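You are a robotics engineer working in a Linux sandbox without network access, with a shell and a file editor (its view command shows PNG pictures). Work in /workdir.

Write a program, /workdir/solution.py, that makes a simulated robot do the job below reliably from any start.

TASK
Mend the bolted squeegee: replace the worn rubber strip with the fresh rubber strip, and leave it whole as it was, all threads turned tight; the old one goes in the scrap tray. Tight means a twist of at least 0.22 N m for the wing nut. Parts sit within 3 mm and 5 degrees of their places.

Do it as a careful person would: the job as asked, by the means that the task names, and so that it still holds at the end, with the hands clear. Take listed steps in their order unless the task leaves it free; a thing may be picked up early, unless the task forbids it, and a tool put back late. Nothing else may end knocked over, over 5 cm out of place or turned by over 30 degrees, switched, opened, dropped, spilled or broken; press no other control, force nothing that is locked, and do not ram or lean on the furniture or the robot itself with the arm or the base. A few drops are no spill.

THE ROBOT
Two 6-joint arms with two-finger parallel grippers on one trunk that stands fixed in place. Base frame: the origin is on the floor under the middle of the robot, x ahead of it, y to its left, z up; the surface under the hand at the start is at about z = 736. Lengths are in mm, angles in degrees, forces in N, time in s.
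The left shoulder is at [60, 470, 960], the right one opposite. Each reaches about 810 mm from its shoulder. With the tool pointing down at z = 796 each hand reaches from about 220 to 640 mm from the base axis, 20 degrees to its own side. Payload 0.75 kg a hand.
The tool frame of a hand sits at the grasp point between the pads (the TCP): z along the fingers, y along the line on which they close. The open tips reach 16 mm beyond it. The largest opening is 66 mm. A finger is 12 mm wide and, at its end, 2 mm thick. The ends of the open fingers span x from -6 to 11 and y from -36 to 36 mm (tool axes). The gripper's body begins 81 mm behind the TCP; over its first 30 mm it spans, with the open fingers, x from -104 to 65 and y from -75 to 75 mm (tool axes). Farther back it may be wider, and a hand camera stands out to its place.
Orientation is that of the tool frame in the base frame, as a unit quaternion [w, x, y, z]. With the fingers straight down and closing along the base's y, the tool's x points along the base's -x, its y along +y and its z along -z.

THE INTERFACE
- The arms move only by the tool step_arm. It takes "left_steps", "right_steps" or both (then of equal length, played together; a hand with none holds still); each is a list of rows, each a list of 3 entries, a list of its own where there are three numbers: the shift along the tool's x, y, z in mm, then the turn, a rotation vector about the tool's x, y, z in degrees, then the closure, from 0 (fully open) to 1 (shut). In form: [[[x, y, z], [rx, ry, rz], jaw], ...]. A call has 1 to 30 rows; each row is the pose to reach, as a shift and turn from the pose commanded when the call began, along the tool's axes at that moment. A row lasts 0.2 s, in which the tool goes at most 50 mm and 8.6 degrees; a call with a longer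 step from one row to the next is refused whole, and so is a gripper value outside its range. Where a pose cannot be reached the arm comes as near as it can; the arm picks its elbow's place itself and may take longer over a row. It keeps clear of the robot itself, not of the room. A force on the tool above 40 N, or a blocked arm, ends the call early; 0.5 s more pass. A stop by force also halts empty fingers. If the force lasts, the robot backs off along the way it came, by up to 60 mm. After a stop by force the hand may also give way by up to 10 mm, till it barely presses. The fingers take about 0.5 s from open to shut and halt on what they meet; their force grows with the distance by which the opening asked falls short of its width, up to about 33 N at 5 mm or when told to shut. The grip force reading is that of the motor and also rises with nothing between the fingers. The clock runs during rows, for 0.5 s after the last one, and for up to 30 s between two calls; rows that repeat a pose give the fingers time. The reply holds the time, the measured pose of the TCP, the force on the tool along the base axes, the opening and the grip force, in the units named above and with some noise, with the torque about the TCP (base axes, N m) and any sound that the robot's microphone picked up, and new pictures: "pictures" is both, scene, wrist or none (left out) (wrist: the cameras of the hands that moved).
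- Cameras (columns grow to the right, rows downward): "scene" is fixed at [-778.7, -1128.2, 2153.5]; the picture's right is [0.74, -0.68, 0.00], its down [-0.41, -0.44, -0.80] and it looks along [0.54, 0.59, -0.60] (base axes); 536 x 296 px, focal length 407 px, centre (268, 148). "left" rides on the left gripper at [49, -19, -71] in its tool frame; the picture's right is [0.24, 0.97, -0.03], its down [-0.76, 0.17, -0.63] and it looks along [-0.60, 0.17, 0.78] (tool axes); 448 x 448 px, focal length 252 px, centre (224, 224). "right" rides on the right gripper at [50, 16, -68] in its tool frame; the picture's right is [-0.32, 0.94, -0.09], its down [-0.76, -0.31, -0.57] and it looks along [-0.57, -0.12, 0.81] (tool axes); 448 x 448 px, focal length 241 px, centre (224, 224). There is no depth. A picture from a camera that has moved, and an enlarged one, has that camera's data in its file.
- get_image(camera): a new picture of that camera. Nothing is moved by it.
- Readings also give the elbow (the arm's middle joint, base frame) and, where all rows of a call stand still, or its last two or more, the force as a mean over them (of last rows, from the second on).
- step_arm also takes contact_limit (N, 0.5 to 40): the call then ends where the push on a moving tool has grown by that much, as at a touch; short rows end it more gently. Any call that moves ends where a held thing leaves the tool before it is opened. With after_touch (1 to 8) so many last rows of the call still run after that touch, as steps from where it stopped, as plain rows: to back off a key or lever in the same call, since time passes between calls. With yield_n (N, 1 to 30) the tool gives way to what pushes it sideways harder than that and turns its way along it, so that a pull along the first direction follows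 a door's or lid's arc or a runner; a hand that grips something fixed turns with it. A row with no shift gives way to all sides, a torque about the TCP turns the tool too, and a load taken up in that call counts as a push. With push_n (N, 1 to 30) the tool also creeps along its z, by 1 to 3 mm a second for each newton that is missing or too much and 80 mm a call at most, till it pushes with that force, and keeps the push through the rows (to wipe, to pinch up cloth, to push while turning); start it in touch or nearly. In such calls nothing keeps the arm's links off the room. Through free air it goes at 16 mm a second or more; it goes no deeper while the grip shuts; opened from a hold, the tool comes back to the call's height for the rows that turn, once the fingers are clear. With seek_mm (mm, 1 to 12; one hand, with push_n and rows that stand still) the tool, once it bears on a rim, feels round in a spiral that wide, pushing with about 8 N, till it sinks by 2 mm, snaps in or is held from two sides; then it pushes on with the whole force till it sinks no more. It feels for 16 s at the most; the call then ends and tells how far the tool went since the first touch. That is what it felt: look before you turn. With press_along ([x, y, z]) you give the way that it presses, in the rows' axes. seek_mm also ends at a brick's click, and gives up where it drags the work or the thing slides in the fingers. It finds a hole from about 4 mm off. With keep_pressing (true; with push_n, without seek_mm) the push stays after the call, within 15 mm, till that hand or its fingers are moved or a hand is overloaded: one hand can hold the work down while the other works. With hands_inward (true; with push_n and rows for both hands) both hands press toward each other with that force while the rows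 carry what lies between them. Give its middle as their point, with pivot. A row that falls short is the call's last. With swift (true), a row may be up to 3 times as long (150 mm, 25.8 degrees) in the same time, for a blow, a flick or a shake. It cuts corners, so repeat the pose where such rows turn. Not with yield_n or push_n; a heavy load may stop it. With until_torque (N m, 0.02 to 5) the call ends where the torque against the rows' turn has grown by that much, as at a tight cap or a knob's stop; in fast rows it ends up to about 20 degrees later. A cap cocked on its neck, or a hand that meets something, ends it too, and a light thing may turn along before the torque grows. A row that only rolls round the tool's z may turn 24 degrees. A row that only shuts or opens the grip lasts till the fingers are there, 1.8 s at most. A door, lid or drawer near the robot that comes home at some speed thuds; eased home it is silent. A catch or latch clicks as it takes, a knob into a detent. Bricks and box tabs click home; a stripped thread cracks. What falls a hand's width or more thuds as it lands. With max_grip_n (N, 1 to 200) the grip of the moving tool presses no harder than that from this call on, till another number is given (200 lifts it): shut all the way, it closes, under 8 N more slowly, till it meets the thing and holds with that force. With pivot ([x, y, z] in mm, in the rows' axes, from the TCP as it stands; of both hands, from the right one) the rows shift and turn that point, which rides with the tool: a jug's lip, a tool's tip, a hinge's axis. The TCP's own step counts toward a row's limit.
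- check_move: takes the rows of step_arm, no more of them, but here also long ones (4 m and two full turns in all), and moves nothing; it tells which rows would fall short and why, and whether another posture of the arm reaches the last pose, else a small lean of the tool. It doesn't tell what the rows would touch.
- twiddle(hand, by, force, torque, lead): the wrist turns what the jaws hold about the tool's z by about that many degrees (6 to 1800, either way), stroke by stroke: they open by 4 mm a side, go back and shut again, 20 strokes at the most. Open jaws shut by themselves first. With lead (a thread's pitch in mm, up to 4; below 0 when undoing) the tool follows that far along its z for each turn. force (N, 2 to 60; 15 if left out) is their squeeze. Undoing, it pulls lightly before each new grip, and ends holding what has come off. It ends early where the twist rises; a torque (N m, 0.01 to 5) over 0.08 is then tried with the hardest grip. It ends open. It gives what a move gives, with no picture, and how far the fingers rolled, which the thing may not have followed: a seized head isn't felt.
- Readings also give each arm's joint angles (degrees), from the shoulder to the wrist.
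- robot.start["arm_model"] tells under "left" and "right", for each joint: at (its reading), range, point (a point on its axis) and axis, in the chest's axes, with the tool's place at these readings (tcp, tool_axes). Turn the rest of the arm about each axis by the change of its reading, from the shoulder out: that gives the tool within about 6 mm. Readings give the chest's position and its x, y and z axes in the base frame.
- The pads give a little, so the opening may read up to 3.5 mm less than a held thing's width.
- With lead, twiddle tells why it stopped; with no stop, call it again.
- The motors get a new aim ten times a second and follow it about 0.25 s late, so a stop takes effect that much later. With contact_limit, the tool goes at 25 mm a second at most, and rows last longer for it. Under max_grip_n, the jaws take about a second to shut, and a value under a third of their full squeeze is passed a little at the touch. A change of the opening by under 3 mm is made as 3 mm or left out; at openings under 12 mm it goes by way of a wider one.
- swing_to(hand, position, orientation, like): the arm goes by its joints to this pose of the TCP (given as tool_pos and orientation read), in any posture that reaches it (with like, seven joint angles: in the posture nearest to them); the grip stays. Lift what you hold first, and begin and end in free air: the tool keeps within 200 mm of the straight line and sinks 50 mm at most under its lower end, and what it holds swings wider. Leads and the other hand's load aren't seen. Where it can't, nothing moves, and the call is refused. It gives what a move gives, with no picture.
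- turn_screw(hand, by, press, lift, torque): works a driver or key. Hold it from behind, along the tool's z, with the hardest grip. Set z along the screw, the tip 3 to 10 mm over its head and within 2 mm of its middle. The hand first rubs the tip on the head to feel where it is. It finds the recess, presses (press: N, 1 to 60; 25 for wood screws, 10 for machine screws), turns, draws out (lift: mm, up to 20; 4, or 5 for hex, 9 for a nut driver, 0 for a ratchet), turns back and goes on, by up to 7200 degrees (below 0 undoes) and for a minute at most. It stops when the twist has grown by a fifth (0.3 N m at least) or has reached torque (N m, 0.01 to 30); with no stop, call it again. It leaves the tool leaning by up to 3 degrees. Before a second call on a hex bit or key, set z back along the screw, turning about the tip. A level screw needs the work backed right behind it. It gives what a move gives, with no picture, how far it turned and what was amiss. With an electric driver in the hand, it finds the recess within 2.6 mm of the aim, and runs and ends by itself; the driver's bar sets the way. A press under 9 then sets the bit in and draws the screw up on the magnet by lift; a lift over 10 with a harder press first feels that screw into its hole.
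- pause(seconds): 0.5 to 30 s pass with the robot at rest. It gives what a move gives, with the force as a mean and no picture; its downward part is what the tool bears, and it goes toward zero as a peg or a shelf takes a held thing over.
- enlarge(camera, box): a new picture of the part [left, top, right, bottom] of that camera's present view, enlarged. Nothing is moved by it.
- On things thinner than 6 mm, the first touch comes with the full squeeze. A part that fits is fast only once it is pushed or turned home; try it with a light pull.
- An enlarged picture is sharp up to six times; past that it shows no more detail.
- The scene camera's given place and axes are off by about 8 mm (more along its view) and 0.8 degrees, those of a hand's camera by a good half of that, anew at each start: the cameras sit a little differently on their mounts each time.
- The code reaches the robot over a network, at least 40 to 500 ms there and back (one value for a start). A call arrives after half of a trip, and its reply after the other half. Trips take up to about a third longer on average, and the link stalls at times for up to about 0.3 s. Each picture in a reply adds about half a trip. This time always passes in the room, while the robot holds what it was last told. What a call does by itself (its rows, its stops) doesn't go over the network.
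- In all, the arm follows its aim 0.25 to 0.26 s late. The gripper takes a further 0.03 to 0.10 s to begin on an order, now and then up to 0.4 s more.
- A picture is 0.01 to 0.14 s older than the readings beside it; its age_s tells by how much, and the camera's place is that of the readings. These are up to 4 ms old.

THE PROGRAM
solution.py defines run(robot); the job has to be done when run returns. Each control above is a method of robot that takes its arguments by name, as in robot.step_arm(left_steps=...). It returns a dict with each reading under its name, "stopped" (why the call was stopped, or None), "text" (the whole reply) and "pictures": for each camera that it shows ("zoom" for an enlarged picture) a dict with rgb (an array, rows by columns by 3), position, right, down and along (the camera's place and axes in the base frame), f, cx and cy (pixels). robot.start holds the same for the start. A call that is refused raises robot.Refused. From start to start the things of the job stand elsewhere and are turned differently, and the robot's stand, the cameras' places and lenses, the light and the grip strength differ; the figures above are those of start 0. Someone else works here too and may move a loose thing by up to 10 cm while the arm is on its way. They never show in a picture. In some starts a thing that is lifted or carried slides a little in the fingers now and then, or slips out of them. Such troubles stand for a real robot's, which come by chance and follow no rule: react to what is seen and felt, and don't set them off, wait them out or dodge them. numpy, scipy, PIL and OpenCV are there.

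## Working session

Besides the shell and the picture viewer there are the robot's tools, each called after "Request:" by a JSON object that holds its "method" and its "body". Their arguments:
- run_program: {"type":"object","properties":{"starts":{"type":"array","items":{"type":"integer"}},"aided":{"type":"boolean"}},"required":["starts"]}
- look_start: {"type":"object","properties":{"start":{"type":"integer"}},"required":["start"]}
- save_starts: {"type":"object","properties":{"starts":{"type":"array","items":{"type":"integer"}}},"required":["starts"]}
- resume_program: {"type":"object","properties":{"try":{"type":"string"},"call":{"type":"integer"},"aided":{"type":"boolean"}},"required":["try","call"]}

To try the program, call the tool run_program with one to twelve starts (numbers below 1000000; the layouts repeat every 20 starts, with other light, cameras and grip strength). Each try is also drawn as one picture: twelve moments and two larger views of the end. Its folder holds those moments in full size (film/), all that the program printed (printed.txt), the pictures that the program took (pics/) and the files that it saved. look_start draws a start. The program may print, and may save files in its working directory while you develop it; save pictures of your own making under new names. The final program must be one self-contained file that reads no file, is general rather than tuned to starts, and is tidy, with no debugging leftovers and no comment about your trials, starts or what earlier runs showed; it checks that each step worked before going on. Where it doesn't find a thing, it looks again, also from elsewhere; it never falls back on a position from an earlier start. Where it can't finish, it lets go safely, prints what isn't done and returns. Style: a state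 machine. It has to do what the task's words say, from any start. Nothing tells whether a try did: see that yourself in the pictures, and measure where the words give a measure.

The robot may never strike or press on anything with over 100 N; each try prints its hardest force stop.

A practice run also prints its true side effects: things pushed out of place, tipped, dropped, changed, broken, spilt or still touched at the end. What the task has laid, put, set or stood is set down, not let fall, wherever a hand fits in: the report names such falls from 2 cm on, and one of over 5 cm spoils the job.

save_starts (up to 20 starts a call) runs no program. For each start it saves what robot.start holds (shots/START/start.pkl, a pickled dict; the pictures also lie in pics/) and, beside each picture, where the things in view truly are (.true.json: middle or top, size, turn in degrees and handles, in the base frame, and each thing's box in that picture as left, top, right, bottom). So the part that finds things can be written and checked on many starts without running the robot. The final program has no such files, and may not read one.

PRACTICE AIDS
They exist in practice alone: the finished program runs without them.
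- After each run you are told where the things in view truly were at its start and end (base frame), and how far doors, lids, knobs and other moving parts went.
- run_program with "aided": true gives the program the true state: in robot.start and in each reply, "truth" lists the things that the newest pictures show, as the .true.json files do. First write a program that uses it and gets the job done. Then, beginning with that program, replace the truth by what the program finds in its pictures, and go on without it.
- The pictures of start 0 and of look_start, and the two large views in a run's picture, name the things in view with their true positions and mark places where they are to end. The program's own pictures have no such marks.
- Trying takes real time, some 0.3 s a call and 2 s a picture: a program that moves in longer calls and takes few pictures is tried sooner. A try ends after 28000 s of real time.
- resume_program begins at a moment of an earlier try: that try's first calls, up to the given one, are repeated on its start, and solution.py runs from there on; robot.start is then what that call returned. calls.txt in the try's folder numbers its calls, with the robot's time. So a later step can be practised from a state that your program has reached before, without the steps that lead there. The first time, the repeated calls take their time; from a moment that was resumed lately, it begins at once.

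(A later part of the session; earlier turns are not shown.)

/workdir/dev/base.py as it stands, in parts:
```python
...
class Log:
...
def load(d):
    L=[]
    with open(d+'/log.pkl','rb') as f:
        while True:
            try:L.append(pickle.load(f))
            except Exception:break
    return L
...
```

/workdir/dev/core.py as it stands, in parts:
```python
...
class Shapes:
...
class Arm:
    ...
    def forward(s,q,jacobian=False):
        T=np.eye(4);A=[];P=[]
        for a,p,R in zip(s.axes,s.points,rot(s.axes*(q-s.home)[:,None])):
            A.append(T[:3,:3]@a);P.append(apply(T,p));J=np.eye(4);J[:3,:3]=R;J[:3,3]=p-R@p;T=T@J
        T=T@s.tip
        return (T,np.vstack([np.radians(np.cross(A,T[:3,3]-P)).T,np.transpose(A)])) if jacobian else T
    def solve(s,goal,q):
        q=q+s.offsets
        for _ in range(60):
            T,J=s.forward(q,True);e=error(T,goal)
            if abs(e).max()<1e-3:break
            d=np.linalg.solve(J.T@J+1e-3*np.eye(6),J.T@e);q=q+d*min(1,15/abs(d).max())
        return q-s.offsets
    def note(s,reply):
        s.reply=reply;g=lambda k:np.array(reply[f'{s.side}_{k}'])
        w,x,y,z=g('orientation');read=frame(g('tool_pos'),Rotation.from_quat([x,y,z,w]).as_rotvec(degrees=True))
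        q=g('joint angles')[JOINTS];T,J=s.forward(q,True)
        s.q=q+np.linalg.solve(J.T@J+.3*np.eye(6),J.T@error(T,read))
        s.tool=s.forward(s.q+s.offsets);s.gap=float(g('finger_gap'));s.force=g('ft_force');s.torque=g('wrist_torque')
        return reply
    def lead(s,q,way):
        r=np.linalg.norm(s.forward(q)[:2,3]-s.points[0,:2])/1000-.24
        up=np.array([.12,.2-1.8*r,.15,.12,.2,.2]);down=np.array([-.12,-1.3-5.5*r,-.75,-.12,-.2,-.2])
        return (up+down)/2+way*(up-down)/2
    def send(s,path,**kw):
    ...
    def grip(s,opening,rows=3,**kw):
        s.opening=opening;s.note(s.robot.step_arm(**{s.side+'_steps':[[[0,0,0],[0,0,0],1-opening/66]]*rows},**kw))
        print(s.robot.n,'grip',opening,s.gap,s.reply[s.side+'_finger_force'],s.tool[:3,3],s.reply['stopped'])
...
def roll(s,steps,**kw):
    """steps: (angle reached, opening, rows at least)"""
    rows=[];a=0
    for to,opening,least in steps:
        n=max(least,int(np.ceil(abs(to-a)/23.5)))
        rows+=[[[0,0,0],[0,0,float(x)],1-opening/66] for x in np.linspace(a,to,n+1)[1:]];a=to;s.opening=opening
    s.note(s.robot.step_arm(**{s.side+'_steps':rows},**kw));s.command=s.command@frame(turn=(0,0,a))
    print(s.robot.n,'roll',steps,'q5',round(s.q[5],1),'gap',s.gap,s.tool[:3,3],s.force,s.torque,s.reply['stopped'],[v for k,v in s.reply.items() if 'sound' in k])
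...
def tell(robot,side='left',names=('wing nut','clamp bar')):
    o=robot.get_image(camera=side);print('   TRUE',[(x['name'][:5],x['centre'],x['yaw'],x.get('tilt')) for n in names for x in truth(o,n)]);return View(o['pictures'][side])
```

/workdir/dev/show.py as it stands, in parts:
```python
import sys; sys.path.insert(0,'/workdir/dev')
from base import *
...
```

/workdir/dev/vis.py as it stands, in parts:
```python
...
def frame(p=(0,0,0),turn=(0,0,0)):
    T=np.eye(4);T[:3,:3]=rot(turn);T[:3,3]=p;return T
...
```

Request:
{"method": "run_program", "body": {"starts": [4,0], "aided": true}}

```text
start 4: the program ran to its end; ended at 174 s after 117 calls; force stops 0; side effects: the hand isn't clear of sq bar; picture: runs/009_start4/film.png
truly, at the start (base frame, mm): bolted squeegee middle [380.0, 146.0, 760.0], turned -84.0 degrees; fresh rubber strip middle [417.0, 387.0, 762.0], turned -93.0 degrees; clamp bar middle [352.0, 143.0, 764.0], turned -84.0 degrees; wing nut middle [352.0, 143.0, 778.0], turned 74.0 degrees; wing nut middle [359.0, 77.0, 778.0], turned -84.0 degrees; worn rubber strip middle [341.0, 142.0, 756.0], turned -84.0 degrees; scrap top [459.0, -194.0, 744.0], turned -106.0 degrees; squeegee parts board middle [516.0, 381.0, 750.0], turned -93.0 degrees; scrap tray middle [459.0, -194.0, 755.0], turned -106.0 degrees; leaflet middle [781.0, 123.0, 873.0], turned -93.0 degrees
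truly, at the end (base frame, mm): bolted squeegee middle [414.0, 233.0, 760.0], turned -2.0 degrees; fresh rubber strip middle [417.0, 392.0, 761.0], turned -94.0 degrees; clamp bar middle [413.0, 204.0, 764.0], turned -2.0 degrees; wing nut middle [347.0, 207.0, 784.0], turned -103.0 degrees; wing nut middle [413.0, 204.0, 778.0], turned 156.0 degrees; wing nut middle [479.0, 202.0, 778.0], turned -2.0 degrees; worn rubber strip middle [413.0, 193.0, 756.0], turned -2.0 degrees; squeegee parts board middle [516.0, 386.0, 750.0], turned -95.0 degrees; scrap tray middle [459.0, -194.0, 755.0], turned -106.0 degrees; leaflet middle [781.0, 123.0, 873.0], turned -93.0 degrees

start 0: the program ran to its end; ended at 152 s after 103 calls; force stops 0; side effects: the hand isn't clear of sq nut0; picture: runs/009_start0/film.png
truly, at the start (base frame, mm): bolted squeegee middle [403.0, 166.0, 756.0], turned -98.0 degrees; fresh rubber strip middle [338.0, 451.0, 758.0], turned -96.0 degrees; clamp bar middle [373.0, 170.0, 761.0], turned -97.0 degrees; wing nut middle [382.0, 241.0, 776.0], turned -98.0 degrees; wing nut middle [373.0, 170.0, 777.0], turned -23.0 degrees; wing nut middle [364.0, 100.0, 777.0], turned -13.0 degrees; worn rubber strip middle [361.0, 172.0, 753.0], turned -97.0 degrees; scrap top [362.0, -98.0, 740.0], turned -108.0 degrees; scrap tray middle [362.0, -98.0, 750.0], turned -108.0 degrees; squeegee parts board middle [445.0, 440.0, 746.0], turned -96.0 degrees; leaflet middle [701.0, 69.0, 869.0], turned -96.0 degrees
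truly, at the end (base frame, mm): bolted squeegee middle [432.0, 178.0, 756.0], turned -76.0 degrees; fresh rubber strip middle [338.0, 451.0, 758.0], turned -96.0 degrees; clamp bar middle [403.0, 170.0, 761.0], turned -75.0 degrees; wing nut middle [385.0, 240.0, 783.0], turned -60.0 degrees; worn rubber strip middle [391.0, 167.0, 753.0], turned -75.0 degrees; squeegee parts board middle [445.0, 440.0, 746.0], turned -96.0 degrees; scrap tray middle [362.0, -98.0, 750.0], turned -108.0 degrees; leaflet middle [701.0, 69.0, 869.0], turned -96.0 degrees
```

```bash
cd /workdir && grep -A14 'NUT 0' runs/009_start4/out.txt | cut -c1-250; grep NUT runs/009_start4/out.txt; grep -A14 'NUT 0' runs/009_start0/out.txt | cut -c1-250; grep NUT runs/009_start0/out.txt; tail -8 runs/009_start0/out.txt | cut -c1-250
```

```text
NUT 0 [-0.27 66.55 26.85] 89.47742540538074 in tool [-0.37 -0.15 18.87]
32 roll [(0, 0, 3), (-179.9, 0, 1)] q5 43.1 gap 29.2 [337.07 203.56 783.41] [-0.9 -0.2 -0.5] [ 0.01 -0.04 -0.07] None []
33 roll [(0, 46, 2), (179.9, 46, 1)] q5 -135.8 gap 46.2 [337.36 204.34 783.31] [ 3.7 -4.  -2.3] [ 0.27  0.17 -0.06] None []
   TRUE [('wing ', [346.0, 207.0, 778.0], 95.0, 0), ('wing ', [412.0, 205.0, 778.0], 156.0, 0), ('wing ', [478.0, 202.0, 778.0], -2.0, 0), ('clamp', [412.0, 205.0, 764.0], -2.0, 0)]
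  see 0.04 [340.57 136.76 738.36] [ 0.   -0.45] 1.71 sd [0.82 0.79 1.63 1.4  1.79 0.79]
  see 0.51 [337.56 203.71 764.86] [-0.19  0.04] 94.28 sd [0.09 0.16 0.23 0.27 0.28 0.3 ]
NUT 1 [-0.8  67.01 26.5 ] 92.57200197955963 in tool [ 0.12  0.6  18.45]
36 roll [(0, 0, 3), (-179.9, 0, 1)] q5 42.9 gap 29.2 [336.96 204.23 783.32] [-2.3  1.6 -0.2] [-0.06  0.07  0.01] None []
37 roll [(0, 46, 2), (179.9, 46, 1)] q5 -135.1 gap 46.2 [337.34 204.54 783.31] [ 2.5 -1.4 -1.2] [-0.03  0.08  0.1 ] None []
   TRUE [('wing ', [345.0, 208.0, 779.0], -85.0, 0), ('wing ', [411.0, 205.0, 778.0], 155.0, 0), ('wing ', [477.0, 202.0, 778.0], -3.0, 0), ('clamp', [411.0, 205.0, 764.0], -3.0, 0)]
  see 0.04 [339.32 138.41 738.32] [-0.2  -0.42] 0.35 sd [0.82 1.04 1.8  1.56 1.7  0.77]
  see 0.49 [337.01 203.95 765.14] [-0.28  0.08] 94.14 sd [0.08 0.17 0.23 0.27 0.28 0.31]
NUT 2 [-1.72 65.46 27.06] 93.79678353207197 in tool [-0.42  0.54 18.17]
40 roll [(0, 0, 3), (-179.9, 0, 1)] q5 43.1 gap 29.2 [336.46 204.22 783.24] [-1.5  0.6 -0.2] [ 0.14  0.2  -0.02] None []
41 roll [(0, 46, 2), (179.9, 46, 1)] q5 -135.4 gap 46.2 [337.34 204.54 783.31] [ 0.1  0.5 -1.9] [ 0.   -0.02 -0.07] None []
NUT 0 [-0.27 66.55 26.85] 89.47742540538074 in tool [-0.37 -0.15 18.87]
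NUT 1 [-0.8  67.01 26.5 ] 92.57200197955963 in tool [ 0.12  0.6  18.45]
NUT 2 [-1.72 65.46 27.06] 93.79678353207197 in tool [-0.42  0.54 18.17]
NUT 3 [-1.15 65.97 28.51] 93.36630777094136 in tool [ 0.11  0.17 17.59]
NUT 4 [-1.09 63.74 29.1 ] 92.3637026696973 in tool [-0.01  0.21 17.14]
NUT 5 [-1.87 63.6  30.17] 92.39613090900927 in tool [-0.4  0.7 16.9]
NUT 6 [-2.41 64.57 32.19] 91.21173775269453 in tool [ 0.46  0.49 16.62]
NUT 7 [-2.68 60.53 33.22] 90.96712131177146 in tool [ 0.61  0.38 16.37]
NUT 8 [-2.25 54.92 33.88] 89.95676309093221 in tool [ 0.23  0.03 16.16]
NUT 9 [-0.85 54.66 33.9 ] 87.00304191428884 in tool [-0.16  0.57 15.89]
NUT 10 [ 1.27 54.78 34.31] 83.09690789227281 in tool [-0.03 -0.12 15.55]
NUT 11 [ 0.75 55.06 35.28] 81.81901556733617 in tool [-0.67  0.4  15.03]
NUT 12 [-1.31 54.71 36.78] 81.07751226941593 in tool [ 0.3   0.44 14.78]
NUT 13 [-1.56 54.46 37.74] 80.04310111183173 in tool [-0.39  0.08 14.46]
NUT 14 [-1.29 54.23 38.13] 78.79412724008952 in tool [ 0.19  0.06 14.45]
NUT 15 [-0.02 54.03 38.53] 77.96532524794867 in tool [-0.2  -0.17 14.42]
NUT 16 [ 0.22 54.22 37.7 ] 77.35817419934985 in tool [-0.24  0.58 14.47]
NUT 17 [-1.04 54.59 37.77] 76.31659439775488 in tool [-0.21 -0.04 14.45]
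NUT 18 [-0.49 54.05 38.3 ] 75.68474950014495 in tool [ 0.5   0.03 14.54]
NUT 19 [-1.34 54.91 35.68] 74.76855577426538 in tool [ 0.29  0.14 14.53]
NUT 20 [-1.65 55.66 34.37] 74.11840052211616 in tool [-0.39  0.07 14.59]
NUT 21 [-0.7  55.73 34.91] 72.75885099597352 in tool [ 0.13 -0.14 14.59]
NUT 0 [ 0.44 71.38 29.26] 90.03649210144543 in tool [ 0.21  0.18 19.37]
28 roll [(0, 0, 3), (-179.9, 0, 1)] q5 174.7 gap 31.8 [383.33 245.55 781.8 ] [ 1.6 -2.9  0. ] [ 0.23 -0.04 -0.11] None []
29 roll [(0, 46, 2), (179.9, 46, 1)] q5 -3.6 gap 45.9 [384.21 245.87 781.99] [10.2 -7.  -5.6] [0.17 0.36 0.06] None []
   TRUE [('wing ', [382.0, 242.0, 777.0], 53.0, 0), ('wing ', [373.0, 171.0, 777.0], -22.0, 0), ('wing ', [364.0, 101.0, 777.0], -12.0, 0), ('clamp', [373.0, 171.0, 761.0], -97.0, 0)]
  see 0.96 [374.65 175.46 733.29] [-0.05 -0.2 ] -6.77 sd [0.22 0.22 0.62 0.47 0.32 0.16]
  see 0.43 [383.23 246.37 763.21] [-0.02  0.  ] 80.07 sd [0.05 0.16 0.27 0.25 0.25 1.08]
NUT 1 [ 0.27 71.4  29.98] 86.83834315643915 in tool [ 1.09  0.02 18.78]
32 roll [(0, 0, 3), (-179.9, 0, 1)] q5 174.5 gap 31.8 [384.01 245.87 781.98] [ 3.5 -3.  -0.9] [-0.05 -0.26 -0.14] None []
33 roll [(0, 46, 2), (179.9, 46, 1)] q5 -3.6 gap 45.9 [384.21 246.08 782.28] [ 2.6 -2.4 -5.9] [-0.04 -0.01  0.09] None []
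   TRUE [('wing ', [383.0, 241.0, 777.0], -129.0, 0), ('wing ', [374.0, 171.0, 777.0], -23.0, 0), ('wing ', [364.0, 100.0, 777.0], -13.0, 0), ('clamp', [373.0, 171.0, 761.0], -98.0, 0)]
  see 0.96 [375.44 174.77 733.29] [ 0.07 -0.38] -6.83 sd [0.22 0.22 0.61 0.45 0.32 0.17]
  see 0.47 [384.31 245.83 763.84] [-0.    0.02] 76.72 sd [0.06 0.17 0.27 0.25 0.26 0.7 ]
NUT 2 [ 0.55 71.64 30.45] 83.55291272946431 in tool [-0.21  0.06 18.45]
36 roll [(0, 0, 3), (-179.9, 0, 1)] q5 174.3 gap 31.4 [384.5  245.96 782.28] [ 1.7 -1.6 -1.8] [-0.22 -0.24  0.06] None []
37 roll [(0, 46, 2), (179.9, 46, 1)] q5 -3.9 gap 45.5 [384.9  246.47 782.29] [ 2.1 -1.3 -5.5] [-0.06 -0.23 -0.09] None []
NUT 0 [ 0.44 71.38 29.26] 90.03649210144543 in tool [ 0.21  0.18 19.37]
NUT 1 [ 0.27 71.4  29.98] 86.83834315643915 in tool [ 1.09  0.02 18.78]
NUT 2 [ 0.55 71.64 30.45] 83.55291272946431 in tool [-0.21  0.06 18.45]
NUT 3 [ 0.95 72.12 30.83] 81.8025887476333 in tool [ 1.2   0.38 17.99]
NUT 4 [ 0.79 71.85 31.43] 78.44361876661075 in tool [ 0.06  0.49 17.49]
NUT 5 [ 0.97 71.98 31.84] 76.23025631419443 in tool [ 0.42  1.2  17.18]
NUT 6 [ 0.64 71.66 32.39] 74.45360309596806 in tool [ 1.31 -0.07 16.79]
NUT 7 [ 0.99 72.07 32.8 ] 72.86769440422704 in tool [ 0.08  0.82 16.34]
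NUT 8 [ 0.82 71.62 33.35] 71.85350799388452 in tool [ 1.03  0.35 15.96]
NUT 9 [ 0.72 72.15 33.83] 71.14509746124816 in tool [ 0.72  0.93 15.59]
NUT 10 [ 1.09 71.89 34.32] 71.32025776051253 in tool [-0.24  0.04 15.08]
NUT 11 [ 1.15 72.09 34.79] 70.06995340976347 in tool [ 1.09  0.51 14.74]
NUT 12 [ 1.15 72.1  35.34] 70.03794695760094 in tool [ 0.25  0.75 14.31]
NUT 13 [ 1.2  72.24 35.9 ] 70.00847112933054 in tool [ 0.11  0.73 13.97]
NUT 14 [ 1.44 71.76 36.28] 70.04601225239983 in tool [ 0.02  0.05 13.68]
NUT 15 [ 0.98 72.04 36.34] 68.20264011927084 in tool [ 0.79  0.22 13.78]
NUT 16 [ 1.31 71.85 36.36] 67.33184211886372 in tool [ 0.58 -0.18 13.99]
NUT 17 [ 1.38 71.79 36.26] 66.5746301356576 in tool [-0.16  0.63 14.03]
NUT 18 [ 0.98 71.9  36.35] 64.21358368182318 in tool [ 1.42  0.19 14.12]
NUT 19 [ 4.02 75.59 36.38] 63.91931000415532 in tool [ 0.71  1.5  13.28]
  see 0.43 [384.07 246.18 769.75] [0.13 0.28] 57.76 sd [0.08 0.15 0.25 0.25 0.26 0.59]
NUT 18 [ 0.98 71.9  36.35] 64.21358368182318 in tool [ 1.42  0.19 14.12]
100 roll [(0, 0, 3), (-179.9, 0, 1)] q5 174.8 gap 12.9 [384.9  245.57 783.98] [ 0.2 -0.6 -0.6] [ 0.   -0.15 -0.02] None []
101 roll [(0, 46, 2), (179.9, 46, 1)] q5 -3.7 gap 45.9 [384.82 245.27 783.99] [ 2.1 -2.3 -4.5] [ 0.13  0.08 -0.02] None []
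   TRUE [('wing ', [385.0, 240.0, 783.0], -60.0, 0), ('wing ', [402.0, 171.0, 777.0], -1.0, 0), ('wing ', [419.0, 102.0, 777.0], 9.0, 0), ('clamp', [403.0, 170.0, 761.0], -75.0, 0)]
  see 0.08 [373.55 172.24 733.76] [ 0.39 -0.56] -6.05 sd [1.89 0.81 1.93 1.22 0.99 1.4 ]
  see 0.08 [385.12 246.77 770.69] [0.13 0.29] 57.87 sd [0.13 0.47 0.69 0.3  0.29 1.04]
NUT 19 [ 4.02 75.59 36.38] 63.91931000415532 in tool [ 0.71  1.5  13.28]
```

```bash
cd /workdir && python3 dev/show.py 9 0 4 330 26-27 82-83 98-99 102-103; ls runs/009_start4/*.pkl | head -30 | tr '\n' ' '; cat > solution.py <<'EOF'
import sys; sys.path.insert(0,'/workdir/dev')
from base import Log
from core import *
import pickle
def run(robot):
    sys.stdout=open('out.txt','w',buffering=1)
    st0=pickle.load(open('/workdir/shots/4/start.pkl','rb'))
    now=robot.start;robot=Log(robot);robot.start=st0
    L=Arm(robot,'left')
    n,L.offsets,L.mount,L.command,s,S,N=pickle.load(open('/workdir/runs/009_start4/state31.pkl','rb'));M=Shapes(s)
    L.note(robot.pause(seconds=.5))
    L.grip(0);C0=L.command.copy()
    def rep(t):
        T,J=L.forward(L.q,True);qc=L.solve(L.command,L.q-L.offsets)+L.offsets
        tau=np.degrees(J[:3]).T@L.force/1000+J[3:].T@L.torque
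        print(t,'dq',qc-L.q,'tau',tau,'F',L.force,'M',L.torque,'tool',L.tool[:3,3],L.reply['stopped'])
    for dz in(0,3,6,9,12,15,18,21,24,27,30):
        L.send([L.solve(frame([0,0,-dz])@C0,L.q-L.offsets)+L.offsets]*3);rep(dz)
    tell(robot)
    for k in range(8):
        L.roll([(-6,0,2)]);rep(k);tell(robot)
EOF
```

```text
runs/009_start4/log.pkl runs/009_start4/state103.pkl runs/009_start4/state107.pkl runs/009_start4/state111.pkl runs/009_start4/state115.pkl runs/009_start4/state31.pkl runs/009_start4/state35.pkl runs/009_start4/state39.pkl runs/009_start4/state43.pkl runs/009_start4/state47.pkl runs/009_start4/state51.pkl runs/009_start4/state55.pkl runs/009_start4/state59.pkl runs/009_start4/state63.pkl runs/009_start4/state67.pkl runs/009_start4/state71.pkl runs/009_start4/state75.pkl runs/009_start4/state79.pkl runs/009_start4/state83.pkl runs/009_start4/state87.pkl runs/009_start4/state91.pkl runs/009_start4/state95.pkl runs/009_start4/state99.pkl 
```

Request:
{"method": "resume_program", "body": {"try": "009_start4", "call": 31, "aided": true}}

```text
start 4: the program ran to its end; ended at 60 s after 30 calls; force stops 1, the hardest at 40 N; side effects: sq bar is still touched; sq nut0 is still touched; picture: runs/010_start4/film.png
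truly, at the start (base frame, mm): bolted squeegee middle [380.0, 146.0, 760.0], turned -84.0 degrees; fresh rubber strip middle [417.0, 387.0, 762.0], turned -93.0 degrees; clamp bar middle [352.0, 143.0, 764.0], turned -84.0 degrees; wing nut middle [352.0, 143.0, 778.0], turned 74.0 degrees; wing nut middle [359.0, 77.0, 778.0], turned -84.0 degrees; worn rubber strip middle [341.0, 142.0, 756.0], turned -84.0 degrees; scrap top [459.0, -194.0, 744.0], turned -106.0 degrees; squeegee parts board middle [516.0, 381.0, 750.0], turned -93.0 degrees; scrap tray middle [459.0, -194.0, 755.0], turned -106.0 degrees; leaflet middle [781.0, 123.0, 873.0], turned -93.0 degrees
truly, at the end (base frame, mm): bolted squeegee middle [420.0, 175.0, 760.0], turned -48.0 degrees; fresh rubber strip middle [417.0, 387.0, 762.0], turned -93.0 degrees; clamp bar middle [398.0, 156.0, 765.0], turned -48.0 degrees; wing nut middle [354.0, 206.0, 778.0], turned -36.0 degrees; wing nut middle [398.0, 156.0, 779.0], turned 110.0 degrees; wing nut middle [442.0, 107.0, 778.0], turned -48.0 degrees; worn rubber strip middle [390.0, 149.0, 757.0], turned -48.0 degrees; squeegee parts board middle [516.0, 381.0, 750.0], turned -93.0 degrees; scrap tray middle [459.0, -194.0, 755.0], turned -106.0 degrees; leaflet middle [781.0, 123.0, 873.0], turned -93.0 degrees
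```

View /workdir/pics/m.png

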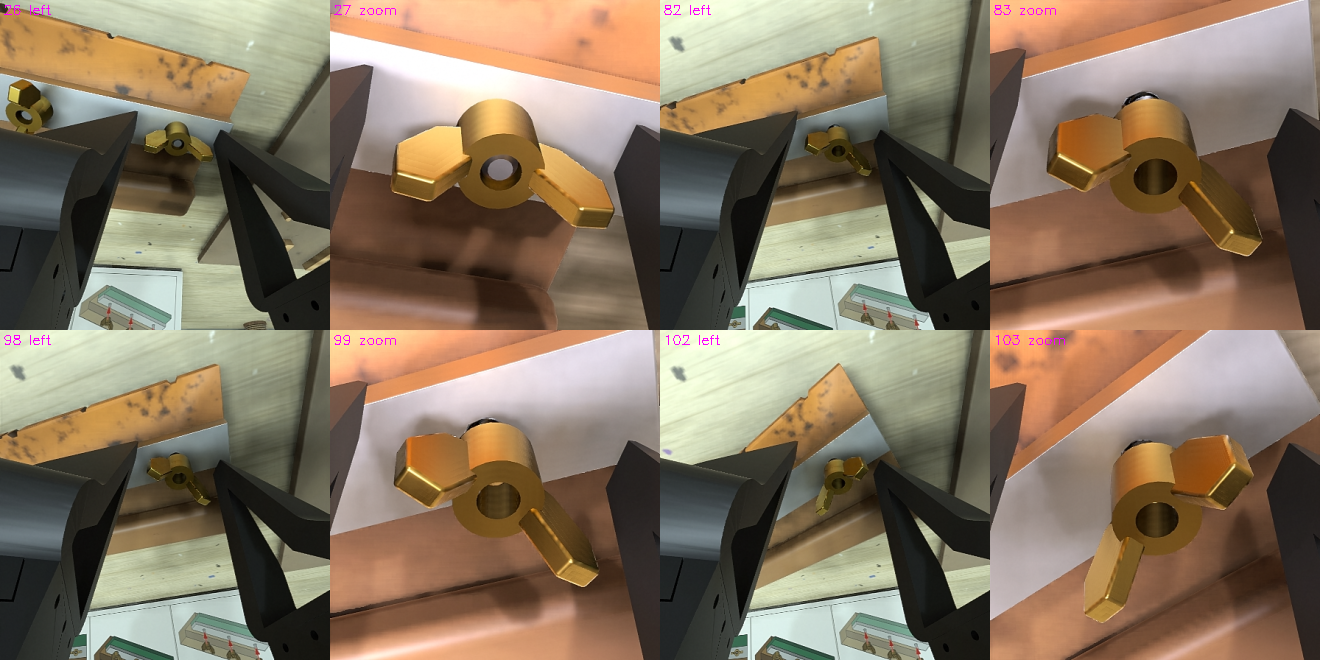

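```bash
cd /workdir && cut -c1-230 runs/010_start4/out.txt | grep -v roll
```

```text
2 grip 0 29.2 33.1 [337.66 204.24 783.31] None
0 dq [-0.02 -1.08 -0.3   0.06  0.06  0.1 ] tau [ 0.37 -0.65 -1.79 -0.01 -0.58 -0.01] F [ 3.  -4.1  0.5] M [0.4 0.2 0. ] tool [337.66 204.14 783.31] None
3 dq [ 0.   -0.71 -0.21  0.04 -0.09  0.14] tau [-0.21 -0.33 -1.59 -0.23 -0.51  0.01] F [ 4.  -3.1 -0.2] M [0.51 0.18 0.03] tool [338.68 203.37 783.2 ] None
6 dq [ 0.04 -0.28 -0.19 -0.03 -0.12  0.22] tau [-0.2  -1.09 -1.27 -0.22 -0.06 -0.  ] F [ 2.4 -1.6  2.8] M [0.51 0.22 0.02] tool [339.71 202.59 783.18] None
9 dq [-0.02 -0.01 -0.11  0.04 -0.38  0.12] tau [ 0.28 -2.8  -1.   -0.19  0.74 -0.01] F [-0.9 -0.2  9.1] M [0.76 0.21 0.02] tool [339.93 202.12 782.28] None
12 dq [-0.04  0.41 -0.1   0.05 -0.6   0.03] tau [ 0.15 -4.11 -1.61 -0.21  0.97 -0.  ] F [-0.6 -0.1 13.1] M [0.95 0.44 0.04] tool [340.35 201.65 782.18] None
15 dq [-0.04  0.86 -0.11  0.09 -0.84  0.  ] tau [ 0.11 -6.97 -2.67 -0.37  1.2  -0.05] F [-1.5  1.  21. ] M [1.04 0.36 0.  ] tool [340.76 201.37 782.16] None
18 dq [-0.02  1.28 -0.1   0.07 -1.09  0.04] tau [ 0.01 -8.16 -1.97 -0.42  2.11 -0.01] F [-4.2  3.7 26.2] M [1.25 0.43 0.05] tool [341.27 201.08 782.06] None
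21 dq [ 0.01  1.69 -0.06  0.04 -1.36 -0.01] tau [ 0.44 -9.28 -1.31 -0.25  2.92  0.03] F [-7.7  5.3 31. ] M [1.38 0.51 0.1 ] tool [341.89 200.8  781.95] None
24 dq [-0.01  2.1  -0.04  0.07 -1.51 -0.16] tau [  0.09 -10.25  -1.03  -0.27   3.51   0.14] F [-8.9  7.2 34.9] M [1.56 0.64 0.22] tool [342.61 200.13 781.84] None
STOPPED stopped in row 3 (left hand): the force on the tool passed its limit at 40 N (the readings are from after the stop); the commanded pose is now the measured one
27 dq [-0.08  2.58 -0.01  0.2  -2.01 -0.32] tau [ 0.45 -1.67 -1.02 -0.02  0.14  0.06] F [-0.3 -1.6  4.7] M [0.5  0.01 0.09] tool [342.6  199.94 782.23] stopped in row 3 (left hand): the force on the tool passed its limit at 40 N (
30 dq [-0.11  3.03  0.    0.25 -2.38 -0.36] tau [ 0.63 -2.84 -1.63  0.04  0.38  0.02] F [-0.2 -2.2  8.4] M [0.7  0.35 0.06] tool [342.8  199.66 782.32] None
   TRUE [('wing ', [351.0, 203.0, 778.0], -84.0, 0), ('wing ', [359.0, 138.0, 778.0], 75.0, 0), ('wing ', [367.0, 72.0, 778.0], -83.0, 0), ('clamp', [359.0, 138.0, 764.0], -83.0, 0)]
0 dq [-0.11  3.07 -0.02  0.4  -2.27  0.7 ] tau [-0.21 -0.28  2.4  -0.2   1.79 -0.11] F [-4.8  5.5  4.9] M [ 0.33  0.21 -0.09] tool [343.31 199.66 782.5 ] None
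   TRUE [('wing ', [351.0, 203.0, 778.0], -78.0, 0), ('wing ', [361.0, 138.0, 778.0], 76.0, 0), ('wing ', [370.0, 72.0, 778.0], -82.0, 0), ('clamp', [360.0, 138.0, 764.0], -82.0, 0)]
1 dq [ 0.06  3.05  0.02  0.52 -2.19  0.56] tau [ 0.17 -1.48  0.35 -0.26  1.05 -0.19] F [-2.   1.8  6.4] M [ 0.55  0.28 -0.16] tool [344.61 200.35 782.49] None
   TRUE [('wing ', [352.0, 204.0, 778.0], -72.0, 0), ('wing ', [366.0, 139.0, 778.0], 80.0, 0), ('wing ', [380.0, 75.0, 778.0], -78.0, 0), ('clamp', [366.0, 139.0, 764.0], -78.0, 0)]
2 dq [ 0.05  3.03  0.03  0.7  -2.15  0.42] tau [-0.25 -1.6   0.32 -0.39  1.14 -0.17] F [-1.3  2.5  6.9] M [ 0.63  0.32 -0.13] tool [345.   200.47 782.48] None
   TRUE [('wing ', [353.0, 204.0, 778.0], -66.0, 0), ('wing ', [368.0, 140.0, 778.0], 82.0, 0), ('wing ', [384.0, 76.0, 778.0], -76.0, 0), ('clamp', [368.0, 140.0, 764.0], -76.0, 0)]
3 dq [ 0.16  3.06 -0.02  0.79 -2.04  1.14] tau [-0.81 -1.55  0.82 -0.88  1.14 -0.37] F [-1.5  5.3  6.6] M [ 0.45 -0.1  -0.34] tool [345.72 201.07 782.47] None
   TRUE [('wing ', [354.0, 205.0, 778.0], -61.0, 0), ('wing ', [373.0, 142.0, 778.0], 85.0, 0), ('wing ', [393.0, 79.0, 778.0], -73.0, 0), ('clamp', [373.0, 142.0, 764.0], -73.0, 0)]
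4 dq [ 0.32  3.06  0.01  0.76 -2.15  1.06] tau [-1.04 -0.54  1.38 -0.79  1.3  -0.28] F [-1.1  5.4  4.4] M [ 0.51  0.09 -0.25] tool [346.31 201.94 782.57] None
   TRUE [('wing ', [354.0, 206.0, 778.0], -54.0, 0), ('wing ', [381.0, 145.0, 778.0], 92.0, 0), ('wing ', [408.0, 85.0, 778.0], -66.0, 0), ('clamp', [381.0, 145.0, 764.0], -66.0, 0)]
5 dq [ 0.32  3.09 -0.06  0.77 -2.08  0.89] tau [-0.99 -0.91  1.16 -0.67  1.38 -0.22] F [-1.1  5.   5.6] M [ 0.57  0.24 -0.18] tool [346.22 202.04 782.57] None
   TRUE [('wing ', [354.0, 206.0, 778.0], -48.0, 0), ('wing ', [387.0, 148.0, 779.0], 98.0, 0), ('wing ', [421.0, 91.0, 778.0], -60.0, 0), ('clamp', [387.0, 148.0, 764.0], -60.0, 0)]
6 dq [ 0.29  3.1  -0.    0.66 -2.32  0.95] tau [-1.02 -0.65  1.81 -0.79  1.42 -0.32] F [-2.4  6.7  4.9] M [ 0.3  -0.04 -0.3 ] tool [345.6  202.02 782.78] None
   TRUE [('wing ', [354.0, 206.0, 778.0], -43.0, 0), ('wing ', [392.0, 152.0, 778.0], 103.0, 0), ('wing ', [430.0, 98.0, 778.0], -55.0, 0), ('clamp', [392.0, 152.0, 764.0], -55.0, 0)]
7 dq [ 0.29  3.09  0.    0.81 -2.23  0.53] tau [-1.57 -1.64 -0.22 -0.72  0.64 -0.19] F [1.9 4.2 5.7] M [ 0.27  0.24 -0.17] tool [346.1  202.03 782.77] None
   TRUE [('wing ', [354.0, 206.0, 778.0], -36.0, 0), ('wing ', [398.0, 156.0, 779.0], 110.0, 0), ('wing ', [442.0, 107.0, 778.0], -48.0, 0), ('clamp', [398.0, 156.0, 765.0], -48.0, 0)]
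```

```bash
cd /workdir && cat > solution.py <<'EOF'
import sys; sys.path.insert(0,'/workdir/dev')
from base import Log
from core import *
import pickle
def run(robot):
    sys.stdout=open('out.txt','w',buffering=1)
    st0=pickle.load(open('/workdir/shots/4/start.pkl','rb'))
    now=robot.start;robot=Log(robot);robot.start=st0
    L=Arm(robot,'left')
    n,L.offsets,L.mount,L.command,s,S,N=pickle.load(open('/workdir/runs/009_start4/state31.pkl','rb'));M=Shapes(s)
    L.note(robot.pause(seconds=.5))
    L.grip(0);C0=L.command.copy()
    def rep(t):
        T,J=L.forward(L.q,True);qc=L.solve(L.command,L.q-L.offsets)+L.offsets
        tau=np.degrees(J[:3]).T@L.force/1000+J[3:].T@L.torque
        print(t,'dq',qc-L.q,'tau',tau,'F',L.force,'M',L.torque,'tool',L.tool[:3,3],L.reply['stopped'])
    def press(F):
        T,J=L.forward(L.q,True);tau=np.degrees(J[:3]).T@[0,0,-F]/1000
        q=L.q+L.lead(L.q,np.clip(tau,-1,1))+tau/[3.2,3.2,3.2,2.4,2.4,.3];print(tau)
        L.send([q]*3);rep(F)
    for F in(0,5,10,15,20):press(F)
    tell(robot)
    for k in range(10):
        L.roll([(-8,0,2)]);rep(k);tell(robot)
    for k in range(14):
        L.roll([(8,0,2)]);rep(k);tell(robot)
EOF
```

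```text
(no output)
```

Request:
{"method": "resume_program", "body": {"try": "009_start4", "call": 31, "aided": true}}

```text
start 4: the program ran to its end; ended at 73 s after 56 calls; force stops 0; side effects: sq worn is still touched; sq bar is still touched; sq nut0 is still touched; picture: runs/011_start4/film.png
truly, at the start (base frame, mm): bolted squeegee middle [380.0, 146.0, 760.0], turned -84.0 degrees; fresh rubber strip middle [417.0, 387.0, 762.0], turned -93.0 degrees; clamp bar middle [352.0, 143.0, 764.0], turned -84.0 degrees; wing nut middle [352.0, 143.0, 778.0], turned 74.0 degrees; wing nut middle [359.0, 77.0, 778.0], turned -84.0 degrees; worn rubber strip middle [341.0, 142.0, 756.0], turned -84.0 degrees; scrap top [459.0, -194.0, 744.0], turned -106.0 degrees; squeegee parts board middle [516.0, 381.0, 750.0], turned -93.0 degrees; scrap tray middle [459.0, -194.0, 755.0], turned -106.0 degrees; leaflet middle [781.0, 123.0, 873.0], turned -93.0 degrees
truly, at the end (base frame, mm): bolted squeegee middle [266.0, 194.0, 760.0], turned 177.0 degrees; fresh rubber strip middle [417.0, 387.0, 762.0], turned -93.0 degrees; clamp bar middle [267.0, 222.0, 764.0], turned 176.0 degrees; wing nut middle [334.0, 219.0, 778.0], turned -115.0 degrees; wing nut middle [267.0, 223.0, 778.0], turned -25.0 degrees; wing nut middle [201.0, 227.0, 778.0], turned 177.0 degrees; worn rubber strip middle [268.0, 234.0, 756.0], turned 176.0 degrees; squeegee parts board middle [516.0, 381.0, 750.0], turned -93.0 degrees; scrap tray middle [459.0, -194.0, 755.0], turned -106.0 degrees; leaflet middle [781.0, 123.0, 873.0], turned -93.0 degrees
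```

```bash
cd /workdir && cut -c1-230 runs/011_start4/out.txt | grep -v roll | sed -E "s/\('wing ', \[3[56][0-9].0, (1[34][0-9]|[78][0-9]).0[^)]*\), //g"
```

```text
2 grip 0 29.2 33.2 [337.46 204.15 783.11] None
[0. 0. 0. 0. 0. 0.]
0 dq [-0.   -1.09 -0.3   0.    0.    0.11] tau [ 0.11  0.21 -0.11 -0.06  0.03 -0.05] F [ 0.6 -0.8 -0.4] M [ 0.21  0.11 -0.04] tool [337.46 204.15 783.11] None
[0.   1.95 1.03 0.02 0.01 0.  ]
5 dq [ 0.05  0.38  0.5  -0.02 -0.07  0.06] tau [ 0.08 -3.83 -2.69  0.01 -0.47 -0.05] F [ 1.4 -1.4  8.8] M [-0.13  0.05 -0.05] tool [337.25 204.73 782.13] None
[0.   3.89 2.04 0.04 0.02 0.  ]
10 dq [-0.05  1.19  0.65  0.19  0.26 -0.16] tau [-0.66 -8.4  -5.04 -0.32 -0.8   0.01] F [ 2.   0.5 19.7] M [-0.38 -0.39 -0.01] tool [337.26 204.77 781.91] None
[0.   5.83 3.07 0.06 0.04 0.  ]
15 dq [ 0.01  1.75  1.09  0.02  0.07 -0.1 ] tau [ -0.14 -13.24 -10.61  -0.18  -2.21  -0.  ] F [ 8.5 -7.4 29.2] M [0.02 0.13 0.  ] tool [337.26 204.78 781.81] None
[0.   7.77 4.09 0.08 0.05 0.  ]
20 dq [-0.01  2.35  1.42  0.05  0.04 -0.01] tau [ -0.28 -15.07 -12.4   -0.09  -2.74   0.09] F [10.4 -9.  32.7] M [-0.08  0.19  0.09] tool [337.16 204.78 781.71] None
   TRUE [('wing ', [345.0, 209.0, 778.0], -84.0, 0), ('clamp', [351.0, 143.0, 764.0], -84.0, 0)]
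0 dq [-0.02  2.38  1.37  0.12  0.11  2.08] tau [  0.48 -14.98 -11.43  -0.39  -2.52  -0.41] F [ 7.4 -7.1 32.9] M [-0.37 -0.16 -0.42] tool [337.17 204.88 781.71] None
   TRUE [('wing ', [345.0, 209.0, 778.0], -78.0, 0), ('clamp', [351.0, 143.0, 764.0], -84.0, 0)]
1 dq [-0.02  2.38  1.37  0.07  0.09  2.43] tau [  0.37 -14.42 -10.66  -0.49  -2.21  -0.48] F [ 6.7 -5.8 32.2] M [-0.35 -0.14 -0.49] tool [337.07 204.88 781.71] None
   TRUE [('wing ', [345.0, 209.0, 778.0], -70.0, 0), ('clamp', [351.0, 143.0, 764.0], -84.0, 0)]
2 dq [-0.02  2.39  1.35  0.08  0.08  2.78] tau [  0.67 -14.09  -9.93  -0.44  -2.04  -0.58] F [ 4.9 -4.8 31.7] M [-0.55 -0.25 -0.6 ] tool [336.97 204.98 781.71] None
   TRUE [('wing ', [345.0, 209.0, 778.0], -63.0, 0), ('clamp', [351.0, 143.0, 764.0], -84.0, 0)]
3 dq [-0.05  2.4   1.33  0.17  0.07  2.01] tau [  0.18 -14.68 -10.59  -0.48  -2.32  -0.35] F [ 6.  -4.9 32.5] M [-0.53 -0.45 -0.37] tool [336.87 205.08 781.71] None
   TRUE [('wing ', [345.0, 209.0, 778.0], -54.0, 0), ('clamp', [351.0, 143.0, 764.0], -84.0, 0)]
4 dq [-0.06  2.37  1.39  0.15 -0.06  1.77] tau [  0.24 -13.5   -8.24  -0.4   -1.17  -0.29] F [ 2.1 -1.7 32.1] M [-0.39 -0.4  -0.31] tool [336.75 205.08 781.71] None
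   TRUE [('wing ', [345.0, 209.0, 778.0], -46.0, 0), ('clamp', [351.0, 143.0, 764.0], -84.0, 0)]
5 dq [-0.05  2.42  1.29  0.09  0.02  1.64] tau [  0.54 -13.63  -8.3   -0.32  -1.13  -0.3 ] F [ 1.6 -2.3 32.6] M [-0.32 -0.38 -0.31] tool [336.46 205.27 781.71] None
   TRUE [('wing ', [345.0, 209.0, 778.0], -38.0, 0), ('clamp', [351.0, 143.0, 764.0], -84.0, 0)]
6 dq [-0.05  2.42  1.3   0.08 -0.03  1.19] tau [  0.35 -12.76  -8.15  -0.23  -1.14  -0.2 ] F [ 2.7 -3.  30.4] M [-0.21 -0.16 -0.21] tool [336.36 205.27 781.72] None
   TRUE [('wing ', [345.0, 209.0, 778.0], -29.0, 0), ('clamp', [351.0, 143.0, 764.0], -84.0, 0)]
7 dq [ 0.03  2.4   1.31 -0.15 -0.06  1.06] tau [  0.22 -13.44  -9.61  -0.13  -1.4   -0.12] F [ 5.8 -5.8 31.7] M [ 0.13  0.3  -0.11] tool [336.27 205.34 781.64] None
   TRUE [('wing ', [345.0, 209.0, 778.0], -21.0, 0), ('clamp', [351.0, 143.0, 764.0], -84.0, 0)]
8 dq [-0.02  2.43  1.25 -0.01 -0.01  1.19] tau [  0.07 -14.48 -11.52  -0.33  -1.89  -0.18] F [ 9.7 -8.7 33.4] M [ 0.51  0.59 -0.16] tool [336.17 205.46 781.63] None
   TRUE [('wing ', [344.0, 209.0, 778.0], -13.0, 0), ('clamp', [351.0, 143.0, 764.0], -84.0, 0)]
9 dq [0.02 1.61 1.19 0.03 0.16 0.58] tau [ 0.42 -8.89 -7.34 -0.11 -1.7  -0.08] F [ 5.5 -6.3 19. ] M [ 0.01 -0.07 -0.08] tool [334.67 207.38 775.99] None
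   TRUE [('wing ', [343.0, 210.0, 778.0], -7.0, 0), ('clamp', [350.0, 144.0, 764.0], -84.0, 0)]
0 dq [ 0.11  1.5   1.07 -0.44  0.34 -1.5 ] tau [-0.22 -8.19 -6.68  0.32 -1.63  0.32] F [ 5.1 -5.1 17.3] M [-0.29 -0.01  0.32] tool [333.9  207.46 774.84] None
   TRUE [('wing ', [342.0, 210.0, 778.0], -12.0, 0), ('wing ', [348.0, 144.0, 778.0], 73.0, 0), ('clamp', [348.0, 144.0, 764.0], -85.0, 0)]
1 dq [-0.19  1.5   1.03 -0.36  0.12 -1.95] tau [ 0.93 -8.51 -6.74  0.85 -1.47  0.4 ] F [ 2.8 -7.4 18.6] M [-0.25  0.16  0.4 ] tool [331.88 206.89 774.74] None
   TRUE [('wing ', [340.0, 209.0, 778.0], -20.0, 0), ('wing ', [340.0, 143.0, 778.0], 68.0, 0), ('wing ', [340.0, 77.0, 778.0], -90.0, 0), ('clamp', [340.0, 143.0, 764.0], -90.0, 0)]
2 dq [-0.18  1.47  0.98 -0.85 -0.04 -2.77] tau [  0.53 -10.42  -8.09   0.91  -1.77   0.78] F [ 3.5 -8.  22.8] M [-0.11 -0.19  0.77] tool [330.38 206.85 774.38] None
   TRUE [('wing ', [338.0, 209.0, 778.0], -27.0, 0), ('wing ', [332.0, 143.0, 778.0], 63.0, 0), ('wing ', [326.0, 77.0, 778.0], -95.0, 0), ('clamp', [332.0, 143.0, 764.0], -96.0, 0)]
3 dq [-0.22  1.5   0.86 -0.85 -0.14 -3.99] tau [  0.15 -10.52  -8.17   1.18  -1.5    1.1 ] F [ 4.1 -8.4 23.8] M [0.11 0.14 1.1 ] tool [329.37 207.45 774.19] None
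   TRUE [('wing ', [337.0, 210.0, 778.0], -33.0, 0), ('wing ', [324.0, 145.0, 778.0], 57.0, 0), ('wing ', [311.0, 80.0, 778.0], -101.0, 0), ('clamp', [324.0, 145.0, 764.0], -102.0, 0)]
4 dq [-0.26  1.53  0.8  -0.55 -0.21 -3.62] tau [  0.17 -11.65  -8.79   1.02  -1.33   1.  ] F [ 4.6 -8.6 27.2] M [0.33 0.27 1.01] tool [329.25 208.17 774.18] None
   TRUE [('wing ', [337.0, 211.0, 778.0], -42.0, 0), ('wing ', [314.0, 148.0, 778.0], 48.0, 0), ('wing ', [292.0, 86.0, 778.0], -110.0, 0), ('clamp', [315.0, 148.0, 764.0], -110.0, 0)]
5 dq [-0.19  1.55  0.73 -0.69 -0.19 -2.61] tau [  0.3  -10.75  -7.88   0.58  -1.22   0.7 ] F [ 3.7 -7.1 25.1] M [ 0.35 -0.06  0.7 ] tool [329.06 208.55 774.09] None
   TRUE [('wing ', [336.0, 211.0, 778.0], -51.0, 0), ('wing ', [305.0, 153.0, 778.0], 39.0, 0), ('wing ', [273.0, 95.0, 778.0], -119.0, 0), ('clamp', [305.0, 153.0, 764.0], -119.0, 0)]
6 dq [-0.19  1.53  0.71 -0.62 -0.21 -2.98] tau [  0.13 -10.95  -7.67   0.75  -0.91   0.83] F [ 3.3 -6.6 26.4] M [0.39 0.14 0.84] tool [328.95 208.86 773.89] None
   TRUE [('wing ', [336.0, 212.0, 778.0], -58.0, 0), ('wing ', [297.0, 158.0, 778.0], 32.0, 0), ('wing ', [257.0, 105.0, 778.0], -126.0, 0), ('clamp', [297.0, 158.0, 764.0], -127.0, 0)]
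7 dq [-0.25  1.53  0.71 -0.44 -0.31 -2.86] tau [  0.53 -10.55  -6.14   0.81  -0.3    0.81] F [-0.6 -4.3 26.8] M [ 0.26 -0.12  0.81] tool [328.74 209.17 773.88] None
   TRUE [('wing ', [336.0, 212.0, 778.0], -67.0, 0), ('wing ', [289.0, 165.0, 778.0], 23.0, 0), ('wing ', [242.0, 118.0, 778.0], -135.0, 0), ('clamp', [289.0, 165.0, 764.0], -135.0, 0)]
8 dq [-0.22  1.57  0.69 -0.46 -0.5  -2.4 ] tau [  1.08 -10.23  -5.6    0.54  -0.24   0.61] F [-2.3 -3.9 26.1] M [ 0.35 -0.55  0.59] tool [328.32 209.75 774.08] None
   TRUE [('wing ', [335.0, 213.0, 778.0], -75.0, 0), ('wing ', [282.0, 173.0, 778.0], 15.0, 0), ('wing ', [229.0, 133.0, 778.0], -143.0, 0), ('clamp', [282.0, 173.0, 764.0], -144.0, 0)]
9 dq [-0.18  1.56  0.62 -0.41 -0.61 -2.62] tau [  1.04 -11.47  -7.62   0.69  -0.4    0.78] F [ 1.5 -8.  29.1] M [0.99 0.1  0.78] tool [327.91 210.64 773.79] None
   TRUE [('wing ', [334.0, 214.0, 778.0], -83.0, 0), ('wing ', [276.0, 182.0, 778.0], 7.0, 0), ('wing ', [218.0, 149.0, 778.0], -151.0, 0), ('clamp', [276.0, 181.0, 764.0], -151.0, 0)]
10 dq [-0.19  1.63  0.51 -0.32 -0.68 -2.54] tau [  0.5  -11.18  -5.53   0.12   0.18   0.64] F [-2.4 -1.8 29.6] M [ 0.64 -0.77  0.61] tool [327.4  211.34 773.9 ] None
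   TRUE [('wing ', [334.0, 215.0, 778.0], -91.0, 0), ('wing ', [272.0, 191.0, 778.0], -1.0, 0), ('wing ', [210.0, 167.0, 778.0], -159.0, 0), ('clamp', [272.0, 191.0, 764.0], -160.0, 0)]
11 dq [-0.17  1.6   0.58 -0.06 -0.99 -2.5 ] tau [  0.54 -10.27  -3.42   0.15   1.06   0.63] F [-6.2  1.7 29.3] M [ 0.5  -0.88  0.59] tool [327.47 212.34 773.99] None
   TRUE [('wing ', [333.0, 216.0, 778.0], -99.0, 0), ('wing ', [269.0, 202.0, 778.0], -9.0, 0), ('wing ', [204.0, 187.0, 778.0], -167.0, 0), ('clamp', [269.0, 201.0, 764.0], -168.0, 0)]
12 dq [-0.08  1.73  0.38  0.01 -0.96 -2.83] tau [  0.6  -11.88  -6.34   0.26   0.47   0.71] F [-0.9 -3.9 32.3] M [ 1.1  -0.18  0.7 ] tool [327.26 213.53 774.18] None
   TRUE [('wing ', [333.0, 217.0, 778.0], -107.0, 0), ('wing ', [267.0, 211.0, 778.0], -17.0, 0), ('wing ', [201.0, 206.0, 778.0], -175.0, 0), ('clamp', [267.0, 211.0, 764.0], -175.0, 0)]
13 dq [ 0.06  1.73  0.34  0.1  -1.03 -2.5 ] tau [  0.15 -12.    -4.17  -0.16   1.12   0.66] F [-5.9  2.7 34. ] M [ 0.62 -1.13  0.61] tool [327.66 214.71 774.08] None
   TRUE [('wing ', [334.0, 219.0, 778.0], -115.0, 0), ('wing ', [267.0, 223.0, 778.0], -25.0, 0), ('wing ', [201.0, 226.0, 778.0], 177.0, 0), ('clamp', [267.0, 222.0, 764.0], 176.0, 0)]
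```

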